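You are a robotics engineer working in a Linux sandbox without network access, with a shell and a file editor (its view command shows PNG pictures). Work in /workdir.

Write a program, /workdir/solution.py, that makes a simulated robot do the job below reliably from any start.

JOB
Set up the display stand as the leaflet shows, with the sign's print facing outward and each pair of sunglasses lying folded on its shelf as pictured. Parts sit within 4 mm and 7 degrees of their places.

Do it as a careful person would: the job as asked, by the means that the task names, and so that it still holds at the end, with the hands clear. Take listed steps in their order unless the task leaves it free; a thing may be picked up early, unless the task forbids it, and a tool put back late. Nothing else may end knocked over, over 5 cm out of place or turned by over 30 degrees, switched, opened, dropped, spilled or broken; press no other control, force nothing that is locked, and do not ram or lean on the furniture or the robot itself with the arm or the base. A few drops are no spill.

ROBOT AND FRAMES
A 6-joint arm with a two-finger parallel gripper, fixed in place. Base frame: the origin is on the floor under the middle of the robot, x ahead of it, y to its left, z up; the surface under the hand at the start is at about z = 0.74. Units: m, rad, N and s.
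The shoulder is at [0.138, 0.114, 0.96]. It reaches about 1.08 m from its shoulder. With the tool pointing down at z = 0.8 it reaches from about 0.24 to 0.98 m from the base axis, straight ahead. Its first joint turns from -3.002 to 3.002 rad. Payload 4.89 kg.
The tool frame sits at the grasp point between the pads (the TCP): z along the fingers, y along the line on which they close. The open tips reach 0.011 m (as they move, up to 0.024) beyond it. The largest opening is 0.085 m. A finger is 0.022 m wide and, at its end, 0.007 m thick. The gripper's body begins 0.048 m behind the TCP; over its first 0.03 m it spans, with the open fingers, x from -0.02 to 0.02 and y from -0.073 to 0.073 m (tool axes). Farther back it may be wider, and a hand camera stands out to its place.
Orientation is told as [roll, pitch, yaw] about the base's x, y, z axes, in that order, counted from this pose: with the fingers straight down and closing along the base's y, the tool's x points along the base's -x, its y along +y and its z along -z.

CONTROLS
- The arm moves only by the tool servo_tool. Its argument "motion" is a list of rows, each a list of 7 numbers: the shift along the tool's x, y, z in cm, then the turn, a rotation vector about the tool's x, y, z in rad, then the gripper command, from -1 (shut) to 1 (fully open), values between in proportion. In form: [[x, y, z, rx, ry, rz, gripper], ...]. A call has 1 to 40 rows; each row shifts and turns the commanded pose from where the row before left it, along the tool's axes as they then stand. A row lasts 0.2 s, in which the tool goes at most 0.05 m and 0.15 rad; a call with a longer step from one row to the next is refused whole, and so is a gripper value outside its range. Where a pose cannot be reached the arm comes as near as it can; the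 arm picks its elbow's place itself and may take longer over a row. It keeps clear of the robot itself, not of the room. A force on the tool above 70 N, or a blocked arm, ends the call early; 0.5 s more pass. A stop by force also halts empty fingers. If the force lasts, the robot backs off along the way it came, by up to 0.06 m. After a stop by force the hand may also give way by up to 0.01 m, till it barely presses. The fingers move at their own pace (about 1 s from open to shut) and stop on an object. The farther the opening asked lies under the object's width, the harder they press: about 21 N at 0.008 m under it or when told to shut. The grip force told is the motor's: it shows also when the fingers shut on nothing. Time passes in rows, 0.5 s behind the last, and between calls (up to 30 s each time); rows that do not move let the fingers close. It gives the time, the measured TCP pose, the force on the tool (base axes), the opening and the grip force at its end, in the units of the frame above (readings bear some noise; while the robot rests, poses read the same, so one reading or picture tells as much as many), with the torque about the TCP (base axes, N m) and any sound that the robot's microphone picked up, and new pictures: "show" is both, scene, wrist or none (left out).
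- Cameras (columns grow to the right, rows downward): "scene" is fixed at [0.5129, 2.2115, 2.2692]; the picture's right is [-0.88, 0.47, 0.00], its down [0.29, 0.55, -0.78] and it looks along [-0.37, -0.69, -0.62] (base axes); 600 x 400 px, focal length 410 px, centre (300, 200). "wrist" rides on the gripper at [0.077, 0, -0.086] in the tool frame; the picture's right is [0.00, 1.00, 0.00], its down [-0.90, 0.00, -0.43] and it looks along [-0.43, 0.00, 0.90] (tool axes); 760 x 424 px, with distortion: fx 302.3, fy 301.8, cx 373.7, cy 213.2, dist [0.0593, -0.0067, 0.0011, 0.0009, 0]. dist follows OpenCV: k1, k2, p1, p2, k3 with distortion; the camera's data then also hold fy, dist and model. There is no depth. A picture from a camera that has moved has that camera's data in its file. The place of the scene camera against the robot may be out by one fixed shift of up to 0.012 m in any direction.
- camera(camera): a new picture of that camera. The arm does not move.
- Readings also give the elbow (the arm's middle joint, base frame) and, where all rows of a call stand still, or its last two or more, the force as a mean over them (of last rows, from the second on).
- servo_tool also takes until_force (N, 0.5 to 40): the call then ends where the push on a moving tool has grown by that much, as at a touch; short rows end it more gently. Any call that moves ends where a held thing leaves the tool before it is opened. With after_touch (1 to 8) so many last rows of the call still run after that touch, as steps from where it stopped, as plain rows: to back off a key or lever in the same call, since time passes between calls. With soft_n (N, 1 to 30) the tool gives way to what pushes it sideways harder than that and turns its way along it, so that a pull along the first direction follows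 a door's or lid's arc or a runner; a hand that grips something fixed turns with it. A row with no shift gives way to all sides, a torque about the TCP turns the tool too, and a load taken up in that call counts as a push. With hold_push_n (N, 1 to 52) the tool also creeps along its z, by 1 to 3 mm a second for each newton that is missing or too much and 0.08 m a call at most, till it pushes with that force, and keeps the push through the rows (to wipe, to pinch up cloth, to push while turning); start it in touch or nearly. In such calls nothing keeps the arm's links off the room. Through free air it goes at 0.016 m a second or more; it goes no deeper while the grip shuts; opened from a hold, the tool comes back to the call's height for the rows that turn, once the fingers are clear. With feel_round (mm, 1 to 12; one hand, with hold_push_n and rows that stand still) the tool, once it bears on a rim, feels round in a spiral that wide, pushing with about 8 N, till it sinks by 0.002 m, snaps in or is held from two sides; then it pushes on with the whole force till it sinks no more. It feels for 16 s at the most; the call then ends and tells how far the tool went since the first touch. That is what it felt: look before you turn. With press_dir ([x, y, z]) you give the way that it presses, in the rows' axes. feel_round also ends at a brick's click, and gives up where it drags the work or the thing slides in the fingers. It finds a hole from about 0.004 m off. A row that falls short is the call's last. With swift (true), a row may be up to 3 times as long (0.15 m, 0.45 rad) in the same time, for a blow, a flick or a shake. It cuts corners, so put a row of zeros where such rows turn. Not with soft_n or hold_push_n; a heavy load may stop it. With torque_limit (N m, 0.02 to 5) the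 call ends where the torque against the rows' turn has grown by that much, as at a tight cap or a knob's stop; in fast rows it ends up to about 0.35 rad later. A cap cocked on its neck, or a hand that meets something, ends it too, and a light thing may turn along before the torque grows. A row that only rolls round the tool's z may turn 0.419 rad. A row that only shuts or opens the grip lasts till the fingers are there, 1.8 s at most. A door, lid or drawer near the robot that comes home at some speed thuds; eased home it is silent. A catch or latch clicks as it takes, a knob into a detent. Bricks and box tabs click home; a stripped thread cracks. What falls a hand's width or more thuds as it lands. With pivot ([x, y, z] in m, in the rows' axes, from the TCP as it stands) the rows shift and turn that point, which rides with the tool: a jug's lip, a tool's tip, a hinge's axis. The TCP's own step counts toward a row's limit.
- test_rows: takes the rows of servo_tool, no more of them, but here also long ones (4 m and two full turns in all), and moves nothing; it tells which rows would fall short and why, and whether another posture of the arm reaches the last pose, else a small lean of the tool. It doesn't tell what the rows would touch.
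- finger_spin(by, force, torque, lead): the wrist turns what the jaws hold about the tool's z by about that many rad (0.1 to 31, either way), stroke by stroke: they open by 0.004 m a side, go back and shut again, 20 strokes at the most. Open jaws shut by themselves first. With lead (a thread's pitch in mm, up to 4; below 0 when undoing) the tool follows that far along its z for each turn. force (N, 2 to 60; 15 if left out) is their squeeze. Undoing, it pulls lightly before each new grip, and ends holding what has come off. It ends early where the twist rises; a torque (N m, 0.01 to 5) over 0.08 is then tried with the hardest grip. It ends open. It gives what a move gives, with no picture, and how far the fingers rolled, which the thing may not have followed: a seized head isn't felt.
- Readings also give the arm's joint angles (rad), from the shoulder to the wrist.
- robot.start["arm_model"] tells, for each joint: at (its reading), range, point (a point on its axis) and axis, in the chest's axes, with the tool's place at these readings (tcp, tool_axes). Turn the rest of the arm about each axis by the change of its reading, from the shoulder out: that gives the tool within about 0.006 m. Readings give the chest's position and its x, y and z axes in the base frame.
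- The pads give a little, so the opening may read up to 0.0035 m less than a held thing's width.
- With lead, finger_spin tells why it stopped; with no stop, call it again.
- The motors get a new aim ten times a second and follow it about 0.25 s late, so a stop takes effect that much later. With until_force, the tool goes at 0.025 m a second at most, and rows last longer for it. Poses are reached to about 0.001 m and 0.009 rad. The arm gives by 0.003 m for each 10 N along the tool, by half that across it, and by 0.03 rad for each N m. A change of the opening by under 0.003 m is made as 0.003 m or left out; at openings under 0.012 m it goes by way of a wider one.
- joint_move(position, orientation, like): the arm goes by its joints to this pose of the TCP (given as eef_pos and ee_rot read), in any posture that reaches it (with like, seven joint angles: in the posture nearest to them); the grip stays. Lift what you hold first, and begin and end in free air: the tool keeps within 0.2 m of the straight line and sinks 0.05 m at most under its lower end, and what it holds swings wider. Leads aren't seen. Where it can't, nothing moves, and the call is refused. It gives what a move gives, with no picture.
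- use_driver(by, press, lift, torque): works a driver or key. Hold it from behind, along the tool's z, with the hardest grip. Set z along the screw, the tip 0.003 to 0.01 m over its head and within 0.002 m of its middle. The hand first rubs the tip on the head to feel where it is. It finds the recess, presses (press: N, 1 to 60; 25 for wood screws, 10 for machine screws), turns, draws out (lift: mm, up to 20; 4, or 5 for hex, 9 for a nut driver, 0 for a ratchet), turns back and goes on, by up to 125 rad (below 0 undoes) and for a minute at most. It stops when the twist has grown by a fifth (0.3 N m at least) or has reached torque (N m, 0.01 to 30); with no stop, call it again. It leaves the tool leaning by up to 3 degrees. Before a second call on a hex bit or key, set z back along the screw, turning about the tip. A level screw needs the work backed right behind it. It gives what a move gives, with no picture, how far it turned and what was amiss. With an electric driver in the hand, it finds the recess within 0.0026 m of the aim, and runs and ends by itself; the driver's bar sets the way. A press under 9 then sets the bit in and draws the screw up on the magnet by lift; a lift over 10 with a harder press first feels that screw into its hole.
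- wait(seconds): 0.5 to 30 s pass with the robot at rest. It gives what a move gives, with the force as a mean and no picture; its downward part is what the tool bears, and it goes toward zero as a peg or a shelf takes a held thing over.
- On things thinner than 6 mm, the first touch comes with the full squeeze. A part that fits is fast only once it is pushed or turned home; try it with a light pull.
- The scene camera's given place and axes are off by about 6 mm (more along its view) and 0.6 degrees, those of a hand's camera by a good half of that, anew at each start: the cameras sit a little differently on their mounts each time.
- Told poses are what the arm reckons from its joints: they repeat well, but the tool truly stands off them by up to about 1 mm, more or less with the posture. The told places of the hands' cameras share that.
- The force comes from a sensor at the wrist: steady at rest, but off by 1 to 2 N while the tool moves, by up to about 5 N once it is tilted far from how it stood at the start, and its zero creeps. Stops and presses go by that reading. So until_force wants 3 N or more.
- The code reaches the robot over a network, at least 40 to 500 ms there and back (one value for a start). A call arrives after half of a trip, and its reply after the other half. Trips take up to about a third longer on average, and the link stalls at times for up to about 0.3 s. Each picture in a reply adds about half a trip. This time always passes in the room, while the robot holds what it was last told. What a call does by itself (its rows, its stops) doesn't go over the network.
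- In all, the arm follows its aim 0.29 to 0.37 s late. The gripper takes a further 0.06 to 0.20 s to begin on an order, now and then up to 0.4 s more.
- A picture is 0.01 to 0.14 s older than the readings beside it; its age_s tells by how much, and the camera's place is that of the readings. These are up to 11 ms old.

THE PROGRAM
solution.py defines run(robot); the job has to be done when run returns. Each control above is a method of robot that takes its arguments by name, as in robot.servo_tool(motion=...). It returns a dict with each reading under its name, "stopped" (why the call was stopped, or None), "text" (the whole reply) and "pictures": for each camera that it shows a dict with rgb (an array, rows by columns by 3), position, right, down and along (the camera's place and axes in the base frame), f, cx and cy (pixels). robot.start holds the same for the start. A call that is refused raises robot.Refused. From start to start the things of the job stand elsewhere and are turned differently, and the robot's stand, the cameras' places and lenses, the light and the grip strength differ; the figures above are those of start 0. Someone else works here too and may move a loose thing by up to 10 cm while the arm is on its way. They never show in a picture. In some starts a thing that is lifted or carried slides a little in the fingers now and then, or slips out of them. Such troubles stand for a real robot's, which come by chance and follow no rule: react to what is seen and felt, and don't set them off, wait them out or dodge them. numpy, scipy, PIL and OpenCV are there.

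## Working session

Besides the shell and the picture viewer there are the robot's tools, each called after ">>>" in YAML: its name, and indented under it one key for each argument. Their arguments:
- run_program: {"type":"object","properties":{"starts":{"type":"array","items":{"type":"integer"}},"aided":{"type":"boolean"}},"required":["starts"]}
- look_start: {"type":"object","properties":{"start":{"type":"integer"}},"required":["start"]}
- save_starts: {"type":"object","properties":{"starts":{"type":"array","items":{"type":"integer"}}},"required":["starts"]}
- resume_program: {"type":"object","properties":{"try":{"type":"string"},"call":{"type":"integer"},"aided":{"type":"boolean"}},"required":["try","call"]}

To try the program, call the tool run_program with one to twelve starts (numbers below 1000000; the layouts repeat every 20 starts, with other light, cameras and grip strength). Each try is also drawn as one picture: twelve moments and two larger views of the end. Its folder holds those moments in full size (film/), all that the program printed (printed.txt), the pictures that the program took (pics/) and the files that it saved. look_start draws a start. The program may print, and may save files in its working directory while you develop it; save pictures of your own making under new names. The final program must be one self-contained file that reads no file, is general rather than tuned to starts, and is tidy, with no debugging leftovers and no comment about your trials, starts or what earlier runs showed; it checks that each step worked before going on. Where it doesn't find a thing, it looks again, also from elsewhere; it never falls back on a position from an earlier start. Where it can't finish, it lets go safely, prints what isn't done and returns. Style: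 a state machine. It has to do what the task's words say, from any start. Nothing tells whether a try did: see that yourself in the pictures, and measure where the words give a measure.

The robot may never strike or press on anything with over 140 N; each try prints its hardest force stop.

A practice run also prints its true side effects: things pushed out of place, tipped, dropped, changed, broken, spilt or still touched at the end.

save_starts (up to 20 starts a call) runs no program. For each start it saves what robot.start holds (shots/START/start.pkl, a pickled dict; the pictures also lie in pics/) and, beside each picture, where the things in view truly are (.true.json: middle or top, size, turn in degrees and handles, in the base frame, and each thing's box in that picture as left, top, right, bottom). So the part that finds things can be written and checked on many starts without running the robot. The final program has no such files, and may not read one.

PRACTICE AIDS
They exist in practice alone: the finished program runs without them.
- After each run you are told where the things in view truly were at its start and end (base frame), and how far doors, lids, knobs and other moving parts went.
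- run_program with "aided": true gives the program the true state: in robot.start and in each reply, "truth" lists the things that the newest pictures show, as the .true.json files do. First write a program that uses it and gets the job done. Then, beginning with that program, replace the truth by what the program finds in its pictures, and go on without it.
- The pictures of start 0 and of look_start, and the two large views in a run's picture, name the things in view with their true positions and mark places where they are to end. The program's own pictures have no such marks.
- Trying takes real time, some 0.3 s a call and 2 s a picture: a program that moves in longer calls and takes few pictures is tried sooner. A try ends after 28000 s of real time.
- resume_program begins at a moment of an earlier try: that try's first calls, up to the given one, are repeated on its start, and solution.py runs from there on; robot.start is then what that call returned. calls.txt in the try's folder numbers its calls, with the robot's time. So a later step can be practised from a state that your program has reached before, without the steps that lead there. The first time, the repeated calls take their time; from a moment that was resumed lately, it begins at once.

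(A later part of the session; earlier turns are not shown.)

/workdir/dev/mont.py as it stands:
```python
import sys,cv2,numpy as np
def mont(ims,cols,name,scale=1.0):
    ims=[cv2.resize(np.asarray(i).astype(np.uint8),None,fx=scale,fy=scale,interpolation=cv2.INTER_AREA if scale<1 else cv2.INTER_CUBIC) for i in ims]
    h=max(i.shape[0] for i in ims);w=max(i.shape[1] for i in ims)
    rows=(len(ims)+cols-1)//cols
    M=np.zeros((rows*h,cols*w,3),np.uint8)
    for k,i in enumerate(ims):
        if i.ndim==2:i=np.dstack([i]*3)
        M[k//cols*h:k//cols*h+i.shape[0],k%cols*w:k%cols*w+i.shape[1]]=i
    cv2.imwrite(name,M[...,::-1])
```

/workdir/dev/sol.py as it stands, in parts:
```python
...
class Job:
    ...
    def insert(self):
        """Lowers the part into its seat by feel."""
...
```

View /workdir/dev/a.png

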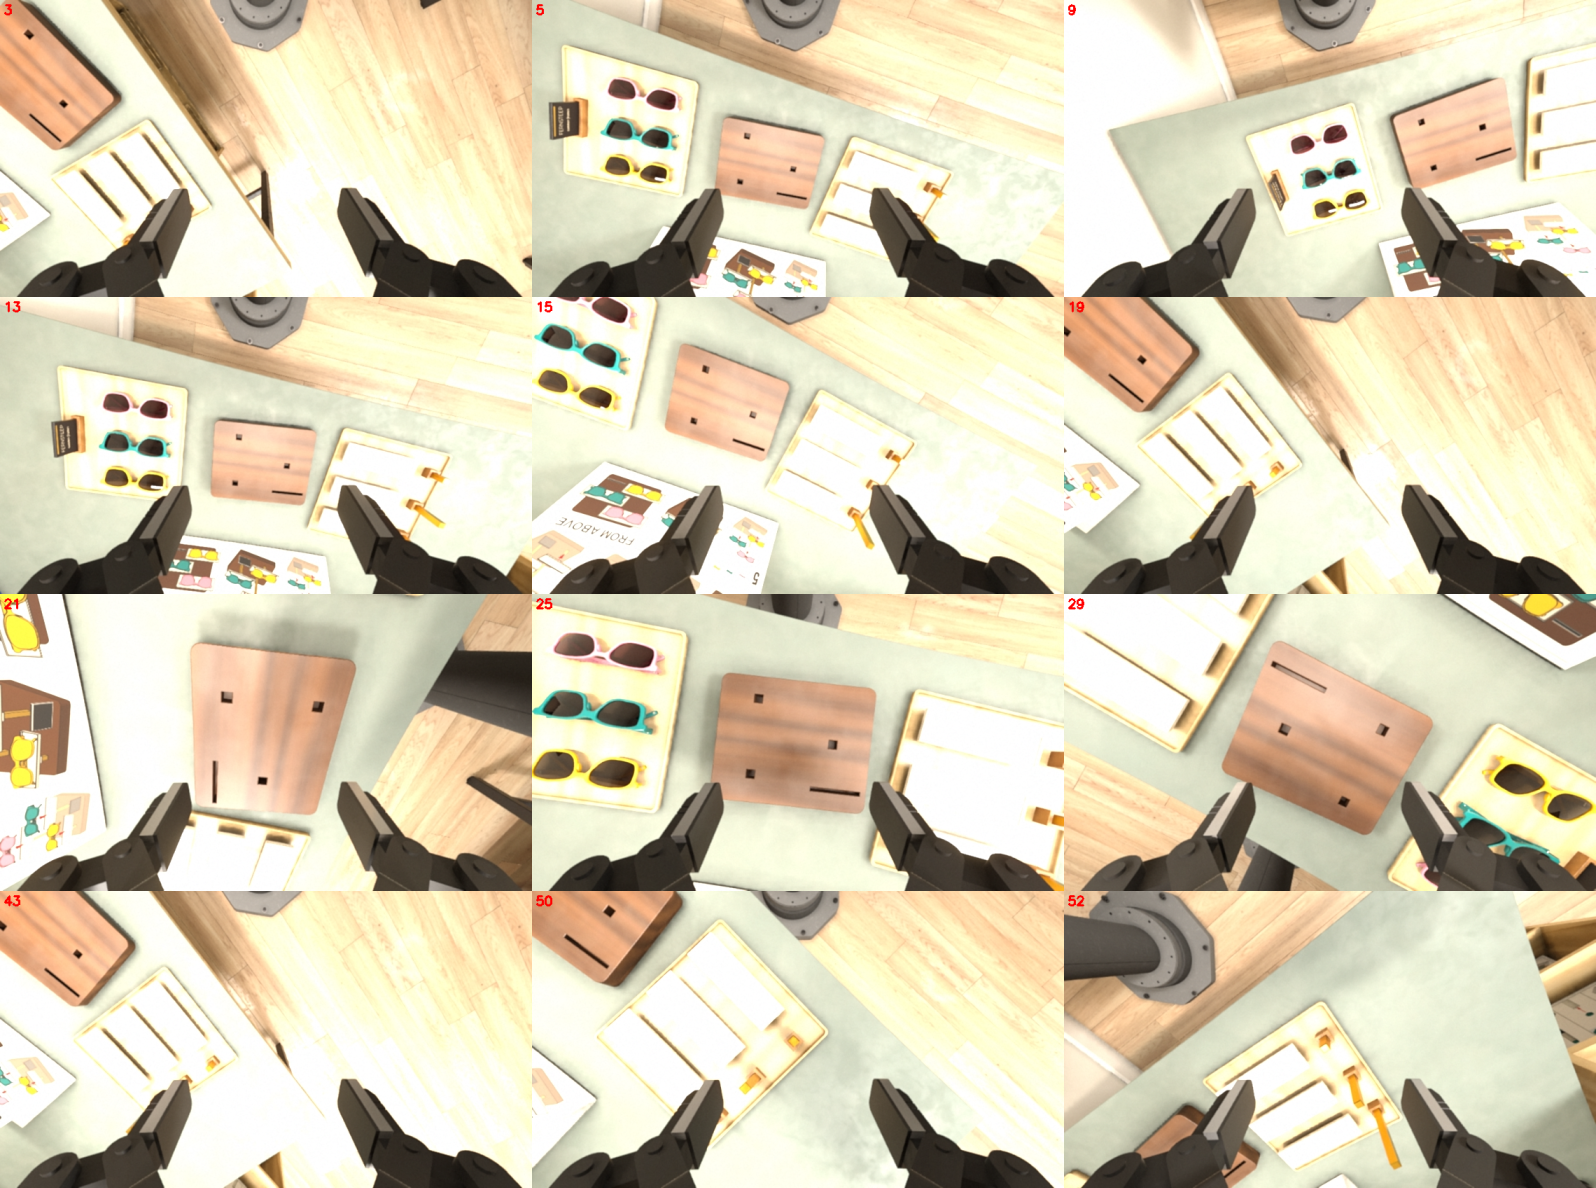

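```bash
cd /workdir && cat > dev/expo.py <<'E'
import glob,re,cv2,numpy as np,os
seen={}
for d in sorted(glob.glob('/workdir/runs/*_start*')):
    s=int(d.split('start')[1].split('_')[0])
    p=sorted(glob.glob(d+'/pics/0[0-3]*_wrist.png'))
    if len(p)>=10 and p[0].endswith('000_wrist.png'): seen[s]=p[:12]
out=[]
for s,p in seen.items():
    ims=[cv2.imread(f) for f in p]
    a=np.array([[ (i[:260].min(2)>245).mean(), np.median(i[:260].mean(2)), np.percentile(i[:260].mean(2),95)] for i in ims])
    out.append((a[1:,1].mean(),s,a[0],a[1:].mean(0)))
for m,s,a0,a in sorted(out,key=lambda o:o[0]): print(s,np.round(a0,2),np.round(a,2))
E
python3 dev/expo.py; ls shots | wc -l
```

```text
46 [  0.   116.67 206.  ] [  0.   112.82 184.97]
2 [  0.   117.67 180.67] [  0.   113.03 185.43]
16 [  0.   118.67 179.33] [  0.   113.09 196.58]
65 [  0. 100. 188.] [  0.   114.15 201.  ]
67 [  0.   117.67 182.  ] [1.0000e-02 1.1488e+02 1.8779e+02]
207 [  0.   125.33 156.67] [  0.   115.7  184.39]
4 [  0. 114. 180.] [  0.   116.27 197.09]
23 [  0.   124.67 174.67] [  0.   116.44 200.09]
3 [1.0000e-02 1.2367e+02 2.1067e+02] [1.0000e-02 1.1682e+02 2.0788e+02]
28 [  0.   131.33 177.67] [  0.   119.42 202.21]
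122 [  0.   126.33 208.  ] [1.0000e-02 1.1976e+02 2.1921e+02]
30 [  0.   135.   228.33] [1.0000e-02 1.2039e+02 1.9467e+02]
33 [  0.   141.67 234.  ] [1.0000e-02 1.2058e+02 2.0621e+02]
45 [  0.   106.33 186.67] [2.0000e-02 1.2324e+02 2.0273e+02]
202 [  0.   138.33 196.  ] [  0.   123.61 204.09]
27 [  0.   126.67 204.  ] [1.0000e-02 1.2385e+02 2.0458e+02]
24 [  0.   131.33 231.33] [1.0000e-02 1.2421e+02 2.1727e+02]
12 [  0.   110.33 177.33] [1.0000e-02 1.2442e+02 2.0933e+02]
153 [  0. 132. 209.] [2.0000e-02 1.2461e+02 2.2627e+02]
52 [  0.   101.   157.67] [2.0000e-02 1.2506e+02 2.2903e+02]
26 [  0.   131.67 181.  ] [  0.   125.7  206.15]
59 [  0.   142.67 203.  ] [  0.   126.36 205.27]
139 [4.0000e-02 1.3233e+02 2.3467e+02] [1.0000e-02 1.2679e+02 2.1258e+02]
5 [3.0000e-02 1.2933e+02 2.0900e+02] [2.0000e-02 1.2730e+02 2.1773e+02]
47 [5.0000e-02 1.4167e+02 2.4167e+02] [1.0000e-02 1.2767e+02 2.0009e+02]
11 [  0.   130.33 172.67] [1.0000e-02 1.2818e+02 1.9233e+02]
36 [  0.   123.33 203.67] [  0.   128.33 212.42]
25 [  0.   101.67 175.  ] [1.0000e-02 1.2958e+02 2.0673e+02]
0 [  0.   136.67 181.33] [1.0000e-02 1.2973e+02 2.0643e+02]
211 [  0.   114.   185.67] [1.0000e-02 1.3009e+02 2.0327e+02]
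7 [  0.   129.   192.33] [3.0000e-02 1.3027e+02 2.2070e+02]
19 [  0.   136.   190.67] [  0.   130.59 205.24]
49 [  0.   145.   215.67] [  0.   131.18 215.18]
32 [2.0000e-02 1.5367e+02 2.4267e+02] [1.0000e-02 1.3139e+02 2.1964e+02]
48 [4.0000e-02 1.5433e+02 2.4900e+02] [2.0000e-02 1.3150e+02 2.1412e+02]
13 [3.0000e-02 1.4067e+02 2.4467e+02] [3.0000e-02 1.3158e+02 2.2676e+02]
20 [1.0000e-02 1.4000e+02 2.0467e+02] [2.0000e-02 1.3200e+02 2.0542e+02]
29 [  0.   140.67 203.33] [1.0000e-02 1.3245e+02 2.1942e+02]
56 [5.0000e-02 1.4067e+02 2.4800e+02] [2.0000e-02 1.3279e+02 2.2609e+02]
50 [  0.   130.33 216.33] [2.0000e-02 1.3297e+02 2.1318e+02]
18 [4.0000e-02 1.5267e+02 2.4600e+02] [3.0000e-02 1.3321e+02 2.2661e+02]
64 [1.0000e-02 1.3567e+02 1.9967e+02] [3.0000e-02 1.3418e+02 2.2827e+02]
54 [  0. 135. 233.] [4.0000e-02 1.3464e+02 2.3464e+02]
68 [  0.   135.   206.67] [1.0000e-02 1.3497e+02 2.2600e+02]
209 [4.0000e-02 1.5433e+02 2.3100e+02] [1.0000e-02 1.3503e+02 2.1706e+02]
69 [  0.   129.33 191.  ] [2.0000e-02 1.3518e+02 2.2242e+02]
204 [2.00e-02 1.16e+02 2.03e+02] [3.0000e-02 1.3567e+02 2.2773e+02]
9 [4.0000e-02 1.4500e+02 2.2367e+02] [3.0000e-02 1.3712e+02 2.2536e+02]
62 [  0.   146.33 225.67] [3.0000e-02 1.3742e+02 2.3091e+02]
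6 [  0.   125.67 207.67] [1.0000e-02 1.3767e+02 2.2406e+02]
14 [3.0000e-02 1.4833e+02 2.3967e+02] [3.0000e-02 1.3830e+02 2.3379e+02]
22 [  0.   131.67 217.33] [1.0000e-02 1.3879e+02 2.2118e+02]
31 [1.0000e-02 1.5000e+02 1.9133e+02] [2.0000e-02 1.3924e+02 2.1909e+02]
17 [  0.   127.67 208.  ] [3.0000e-02 1.3955e+02 2.3558e+02]
201 [  0. 129. 183.] [1.0000e-02 1.3958e+02 2.1861e+02]
40 [  0.   160.   216.67] [2.0000e-02 1.3985e+02 2.2052e+02]
8 [  0.   156.   236.67] [2.0000e-02 1.4003e+02 2.3439e+02]
51 [  0.   138.33 213.  ] [1.0000e-02 1.4042e+02 2.1715e+02]
203 [  0.   139.67 211.67] [3.0000e-02 1.4048e+02 2.3321e+02]
60 [  0.   154.67 228.33] [2.0000e-02 1.4076e+02 2.2009e+02]
58 [2.0000e-02 1.4700e+02 2.1667e+02] [3.0000e-02 1.4106e+02 2.3176e+02]
205 [  0.   127.67 207.  ] [2.0000e-02 1.4152e+02 2.2561e+02]
41 [3.0000e-02 1.5233e+02 2.2867e+02] [3.0000e-02 1.4209e+02 2.2512e+02]
43 [5.0000e-02 1.4067e+02 2.5033e+02] [3.0000e-02 1.4221e+02 2.3309e+02]
63 [8.00e-02 1.42e+02 2.54e+02] [3.0000e-02 1.4239e+02 2.3573e+02]
37 [  0.   156.67 227.33] [4.0000e-02 1.4348e+02 2.4352e+02]
57 [  0.   154.67 223.67] [4.0000e-02 1.4348e+02 2.3591e+02]
206 [2.0000e-02 1.4600e+02 2.3033e+02] [1.0000e-02 1.4367e+02 2.2355e+02]
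1 [2.0000e-02 1.4933e+02 2.2300e+02] [2.0000e-02 1.4403e+02 2.1773e+02]
38 [  0.   158.67 225.33] [4.0000e-02 1.4473e+02 2.3955e+02]
55 [  0.   138.   208.67] [4.0000e-02 1.4509e+02 2.3836e+02]
103 [7.0000e-02 1.5233e+02 2.5367e+02] [4.0000e-02 1.4555e+02 2.4512e+02]
10 [  0.   138.33 213.67] [3.0000e-02 1.4567e+02 2.3748e+02]
34 [3.0000e-02 1.5767e+02 2.3567e+02] [4.0000e-02 1.4591e+02 2.3967e+02]
208 [  0.   161.67 221.33] [2.0000e-02 1.4639e+02 2.3315e+02]
15 [4.0000e-02 1.6667e+02 2.2900e+02] [5.0000e-02 1.4748e+02 2.4185e+02]
210 [  0.   159.33 237.33] [3.0000e-02 1.4788e+02 2.3676e+02]
53 [  0. 161. 236.] [4.0000e-02 1.4906e+02 2.3930e+02]
66 [  0.   150.67 244.33] [3.0000e-02 1.4939e+02 2.3261e+02]
39 [  0.   180.67 241.33] [2.0000e-02 1.5127e+02 2.3121e+02]
35 [  0.   133.67 205.  ] [3.0000e-02 1.5285e+02 2.4076e+02]
61 [1.0000e-02 1.3667e+02 2.2633e+02] [3.0000e-02 1.5552e+02 2.3109e+02]
21 [  0.   170.33 229.67] [3.0000e-02 1.5761e+02 2.3364e+02]
42 [  0.   157.67 225.  ] [5.0000e-02 1.7355e+02 2.4664e+02]
200 [1.6000e-01 2.4133e+02 2.5467e+02] [1.3000e-01 2.2403e+02 2.5394e+02]
20
```

```bash
cd /workdir && cat > dev/t.py <<'E'
import cv2,sys
sys.path.insert(0,'/workdir/dev')
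from mont import mont
ims=[cv2.imread(f)[...,::-1] for r in ('056_start200','055_start200','043_start50','040_start42') for f in (f'runs/{r}/pics/000_scene.png',f'runs/{r}/pics/000_wrist.png')]
mont(ims,4,'dev/a.png',0.6)
E
python3 dev/t.py; cat runs/056_start200/pics/000_wrist.json; ls shots
```

```text
{"position": [0.4669, 0.1355, 1.1453], "right": [-0.0, 1.0, -0.0011], "down": [0.903, 0.0005, 0.4296], "along": [0.4296, -0.0009, -0.903], "f": 302.3, "cx": 373.7, "cy": 213.2, "fy": 301.8, "dist": [0.0593, -0.0067, 0.0011, 0.0009, 0], "model": "radial", "age_s": 0.104}0
1
10
11
12
13
14
15
16
17
18
19
2
3
4
5
6
7
8
9
```

View /workdir/dev/a.png

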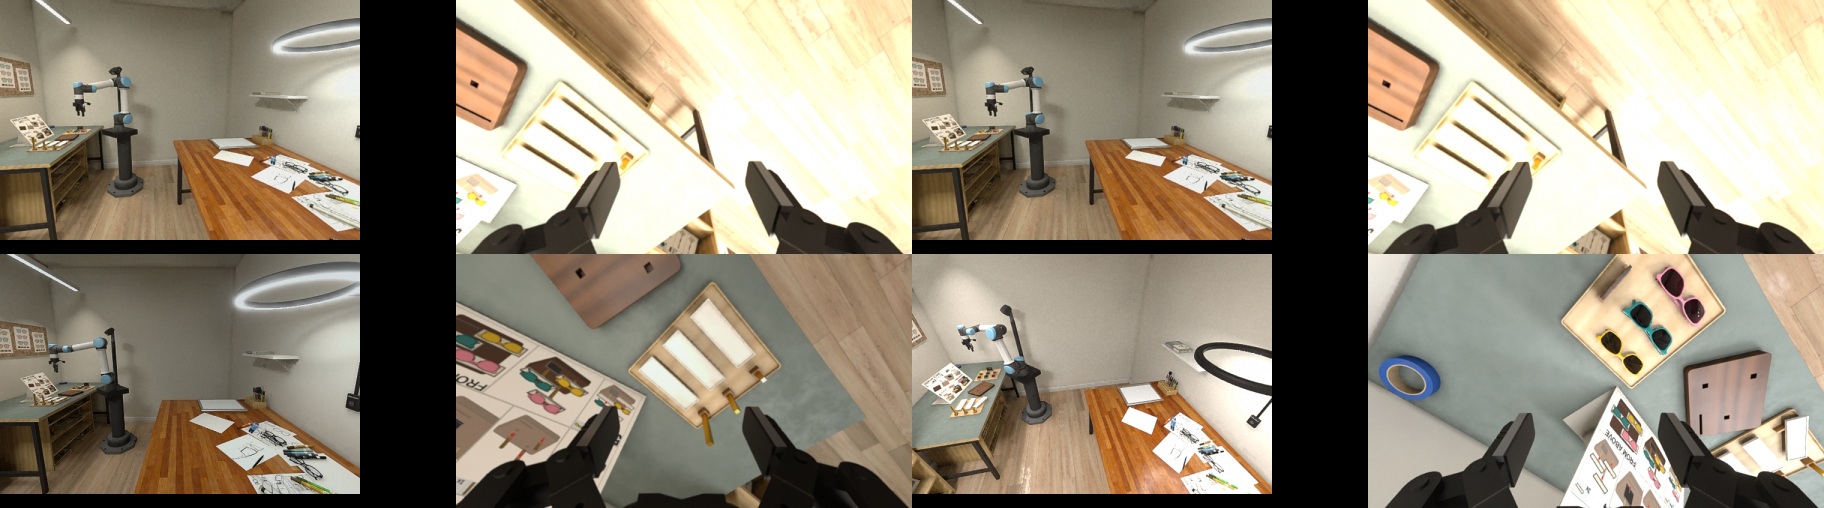

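>>> save_starts:
  starts: [1000,1001,1002,1003,1004,1005,1006,1007,1008,1009,1010,1011,1012,1013,1014,1015,1016,1017,1018,1019]

```text
shots/1000: start.pkl, pics/000_scene.true.json, pics/000_wrist.true.json
shots/1001: start.pkl, pics/000_scene.true.json, pics/000_wrist.true.json
shots/1002: start.pkl, pics/000_scene.true.json, pics/000_wrist.true.json
shots/1003: start.pkl, pics/000_scene.true.json, pics/000_wrist.true.json
shots/1004: start.pkl, pics/000_scene.true.json, pics/000_wrist.true.json
shots/1005: start.pkl, pics/000_scene.true.json, pics/000_wrist.true.json
shots/1006: start.pkl, pics/000_scene.true.json, pics/000_wrist.true.json
shots/1007: start.pkl, pics/000_scene.true.json, pics/000_wrist.true.json
shots/1008: start.pkl, pics/000_scene.true.json, pics/000_wrist.true.json
shots/1009: start.pkl, pics/000_scene.true.json, pics/000_wrist.true.json
shots/1010: start.pkl, pics/000_scene.true.json, pics/000_wrist.true.json
shots/1011: start.pkl, pics/000_scene.true.json, pics/000_wrist.true.json
shots/1012: start.pkl, pics/000_scene.true.json, pics/000_wrist.true.json
shots/1013: start.pkl, pics/000_scene.true.json, pics/000_wrist.true.json
shots/1014: start.pkl, pics/000_scene.true.json, pics/000_wrist.true.json
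shots/1015: start.pkl, pics/000_scene.true.json, pics/000_wrist.true.json
shots/1016: start.pkl, pics/000_scene.true.json, pics/000_wrist.true.json
shots/1017: start.pkl, pics/000_scene.true.json, pics/000_wrist.true.json
shots/1018: start.pkl, pics/000_scene.true.json, pics/000_wrist.true.json
shots/1019: start.pkl, pics/000_scene.true.json, pics/000_wrist.true.json
```

>>> save_starts:
  starts: [1020,1021,1022,1023,1024,1025,1026,1027,1028,1029,1030,1031,1032,1033,1034,1035,1036,1037,1038,1039]

```text
shots/1020: start.pkl, pics/000_scene.true.json, pics/000_wrist.true.json
shots/1021: start.pkl, pics/000_scene.true.json, pics/000_wrist.true.json
shots/1022: start.pkl, pics/000_scene.true.json, pics/000_wrist.true.json
shots/1023: start.pkl, pics/000_scene.true.json, pics/000_wrist.true.json
shots/1024: start.pkl, pics/000_scene.true.json, pics/000_wrist.true.json
shots/1025: start.pkl, pics/000_scene.true.json, pics/000_wrist.true.json
shots/1026: start.pkl, pics/000_scene.true.json, pics/000_wrist.true.json
shots/1027: start.pkl, pics/000_scene.true.json, pics/000_wrist.true.json
shots/1028: start.pkl, pics/000_scene.true.json, pics/000_wrist.true.json
shots/1029: start.pkl, pics/000_scene.true.json, pics/000_wrist.true.json
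shots/1030: start.pkl, pics/000_scene.true.json, pics/000_wrist.true.json
shots/1031: start.pkl, pics/000_scene.true.json, pics/000_wrist.true.json
shots/1032: start.pkl, pics/000_scene.true.json, pics/000_wrist.true.json
shots/1033: start.pkl, pics/000_scene.true.json, pics/000_wrist.true.json
shots/1034: start.pkl, pics/000_scene.true.json, pics/000_wrist.true.json
shots/1035: start.pkl, pics/000_scene.true.json, pics/000_wrist.true.json
shots/1036: start.pkl, pics/000_scene.true.json, pics/000_wrist.true.json
shots/1037: start.pkl, pics/000_scene.true.json, pics/000_wrist.true.json
shots/1038: start.pkl, pics/000_scene.true.json, pics/000_wrist.true.json
shots/1039: start.pkl, pics/000_scene.true.json, pics/000_wrist.true.json
```

>>> save_starts:
  starts: [1040,1041,1042,1043,1044,1045,1046,1047,1048,1049,1050,1051,1052,1053,1054,1055,1056,1057,1058,1059]

```text
shots/1040: start.pkl, pics/000_scene.true.json, pics/000_wrist.true.json
shots/1041: start.pkl, pics/000_scene.true.json, pics/000_wrist.true.json
shots/1042: start.pkl, pics/000_scene.true.json, pics/000_wrist.true.json
shots/1043: start.pkl, pics/000_scene.true.json, pics/000_wrist.true.json
shots/1044: start.pkl, pics/000_scene.true.json, pics/000_wrist.true.json
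shots/1045: start.pkl, pics/000_scene.true.json, pics/000_wrist.true.json
shots/1046: start.pkl, pics/000_scene.true.json, pics/000_wrist.true.json
shots/1047: start.pkl, pics/000_scene.true.json, pics/000_wrist.true.json
shots/1048: start.pkl, pics/000_scene.true.json, pics/000_wrist.true.json
shots/1049: start.pkl, pics/000_scene.true.json, pics/000_wrist.true.json
shots/1050: start.pkl, pics/000_scene.true.json, pics/000_wrist.true.json
shots/1051: start.pkl, pics/000_scene.true.json, pics/000_wrist.true.json
shots/1052: start.pkl, pics/000_scene.true.json, pics/000_wrist.true.json
shots/1053: start.pkl, pics/000_scene.true.json, pics/000_wrist.true.json
shots/1054: start.pkl, pics/000_scene.true.json, pics/000_wrist.true.json
shots/1055: start.pkl, pics/000_scene.true.json, pics/000_wrist.true.json
shots/1056: start.pkl, pics/000_scene.true.json, pics/000_wrist.true.json
shots/1057: start.pkl, pics/000_scene.true.json, pics/000_wrist.true.json
shots/1058: start.pkl, pics/000_scene.true.json, pics/000_wrist.true.json
shots/1059: start.pkl, pics/000_scene.true.json, pics/000_wrist.true.json
```

>>> save_starts:
  starts: [1060,1061,1062,1063,1064,1065,1066,1067,1068,1069,1070,1071,1072,1073,1074,1075,1076,1077,1078,1079]

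```text
shots/1060: start.pkl, pics/000_scene.true.json, pics/000_wrist.true.json
shots/1061: start.pkl, pics/000_scene.true.json, pics/000_wrist.true.json
shots/1062: start.pkl, pics/000_scene.true.json, pics/000_wrist.true.json
shots/1063: start.pkl, pics/000_scene.true.json, pics/000_wrist.true.json
shots/1064: start.pkl, pics/000_scene.true.json, pics/000_wrist.true.json
shots/1065: start.pkl, pics/000_scene.true.json, pics/000_wrist.true.json
shots/1066: start.pkl, pics/000_scene.true.json, pics/000_wrist.true.json
shots/1067: start.pkl, pics/000_scene.true.json, pics/000_wrist.true.json
shots/1068: start.pkl, pics/000_scene.true.json, pics/000_wrist.true.json
shots/1069: start.pkl, pics/000_scene.true.json, pics/000_wrist.true.json
shots/1070: start.pkl, pics/000_scene.true.json, pics/000_wrist.true.json
shots/1071: start.pkl, pics/000_scene.true.json, pics/000_wrist.true.json
shots/1072: start.pkl, pics/000_scene.true.json, pics/000_wrist.true.json
shots/1073: start.pkl, pics/000_scene.true.json, pics/000_wrist.true.json
shots/1074: start.pkl, pics/000_scene.true.json, pics/000_wrist.true.json
shots/1075: start.pkl, pics/000_scene.true.json, pics/000_wrist.true.json
shots/1076: start.pkl, pics/000_scene.true.json, pics/000_wrist.true.json
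shots/1077: start.pkl, pics/000_scene.true.json, pics/000_wrist.true.json
shots/1078: start.pkl, pics/000_scene.true.json, pics/000_wrist.true.json
shots/1079: start.pkl, pics/000_scene.true.json, pics/000_wrist.true.json
```

>>> save_starts:
  starts: [1080,1081,1082,1083,1084,1085,1086,1087,1088,1089,1090,1091,1092,1093,1094,1095,1096,1097,1098,1099]

```text
shots/1080: start.pkl, pics/000_scene.true.json, pics/000_wrist.true.json
shots/1081: start.pkl, pics/000_scene.true.json, pics/000_wrist.true.json
shots/1082: start.pkl, pics/000_scene.true.json, pics/000_wrist.true.json
shots/1083: start.pkl, pics/000_scene.true.json, pics/000_wrist.true.json
shots/1084: start.pkl, pics/000_scene.true.json, pics/000_wrist.true.json
shots/1085: start.pkl, pics/000_scene.true.json, pics/000_wrist.true.json
shots/1086: start.pkl, pics/000_scene.true.json, pics/000_wrist.true.json
shots/1087: start.pkl, pics/000_scene.true.json, pics/000_wrist.true.json
shots/1088: start.pkl, pics/000_scene.true.json, pics/000_wrist.true.json
shots/1089: start.pkl, pics/000_scene.true.json, pics/000_wrist.true.json
shots/1090: start.pkl, pics/000_scene.true.json, pics/000_wrist.true.json
shots/1091: start.pkl, pics/000_scene.true.json, pics/000_wrist.true.json
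shots/1092: start.pkl, pics/000_scene.true.json, pics/000_wrist.true.json
shots/1093: start.pkl, pics/000_scene.true.json, pics/000_wrist.true.json
shots/1094: start.pkl, pics/000_scene.true.json, pics/000_wrist.true.json
shots/1095: start.pkl, pics/000_scene.true.json, pics/000_wrist.true.json
shots/1096: start.pkl, pics/000_scene.true.json, pics/000_wrist.true.json
shots/1097: start.pkl, pics/000_scene.true.json, pics/000_wrist.true.json
shots/1098: start.pkl, pics/000_scene.true.json, pics/000_wrist.true.json
shots/1099: start.pkl, pics/000_scene.true.json, pics/000_wrist.true.json
```

```bash
cd /workdir && cat > dev/expo2.py <<'E'
import glob,re,cv2,numpy as np,os,sys
sys.path.insert(0,'/workdir/dev')
from mont import mont
out=[]
for d in glob.glob('/workdir/shots/*'):
    s=int(d.split('/')[-1])
    if s<int(sys.argv[1]): continue
    i=cv2.imread(d+'/pics/000_wrist.png')
    out.append((np.median(i[:260].mean(2)),s,(i[:260].max(2)>250).mean(),i[...,::-1].copy()))
out.sort(key=lambda o:o[0])
print(len(out));print([(s,int(m),round(c,2)) for m,s,c,_ in out[:8]]);print([(s,int(m),round(c,2)) for m,s,c,_ in out[-12:]])
ims=[]
for m,s,c,i in out[:4]+out[-8:]:
    cv2.putText(i,str(s),(5,30),0,1,(255,0,0),2);ims.append(i)
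mont(ims,4,'/workdir/dev/a.png',0.55)
E
python3 dev/expo2.py 1000
```

```text
100
[(1072, 95, np.float64(0.0)), (1083, 110, np.float64(0.0)), (1051, 110, np.float64(0.0)), (1002, 117, np.float64(0.0)), (1077, 118, np.float64(0.0)), (1041, 118, np.float64(0.02)), (1022, 120, np.float64(0.0)), (1047, 120, np.float64(0.0))]
[(1045, 154, np.float64(0.1)), (1068, 156, np.float64(0.14)), (1062, 156, np.float64(0.0)), (1019, 160, np.float64(0.06)), (1021, 162, np.float64(0.04)), (1042, 162, np.float64(0.05)), (1031, 164, np.float64(0.03)), (1099, 166, np.float64(0.13)), (1080, 172, np.float64(0.14)), (1092, 173, np.float64(0.08)), (1078, 174, np.float64(0.28)), (1097, 174, np.float64(0.15))]
```

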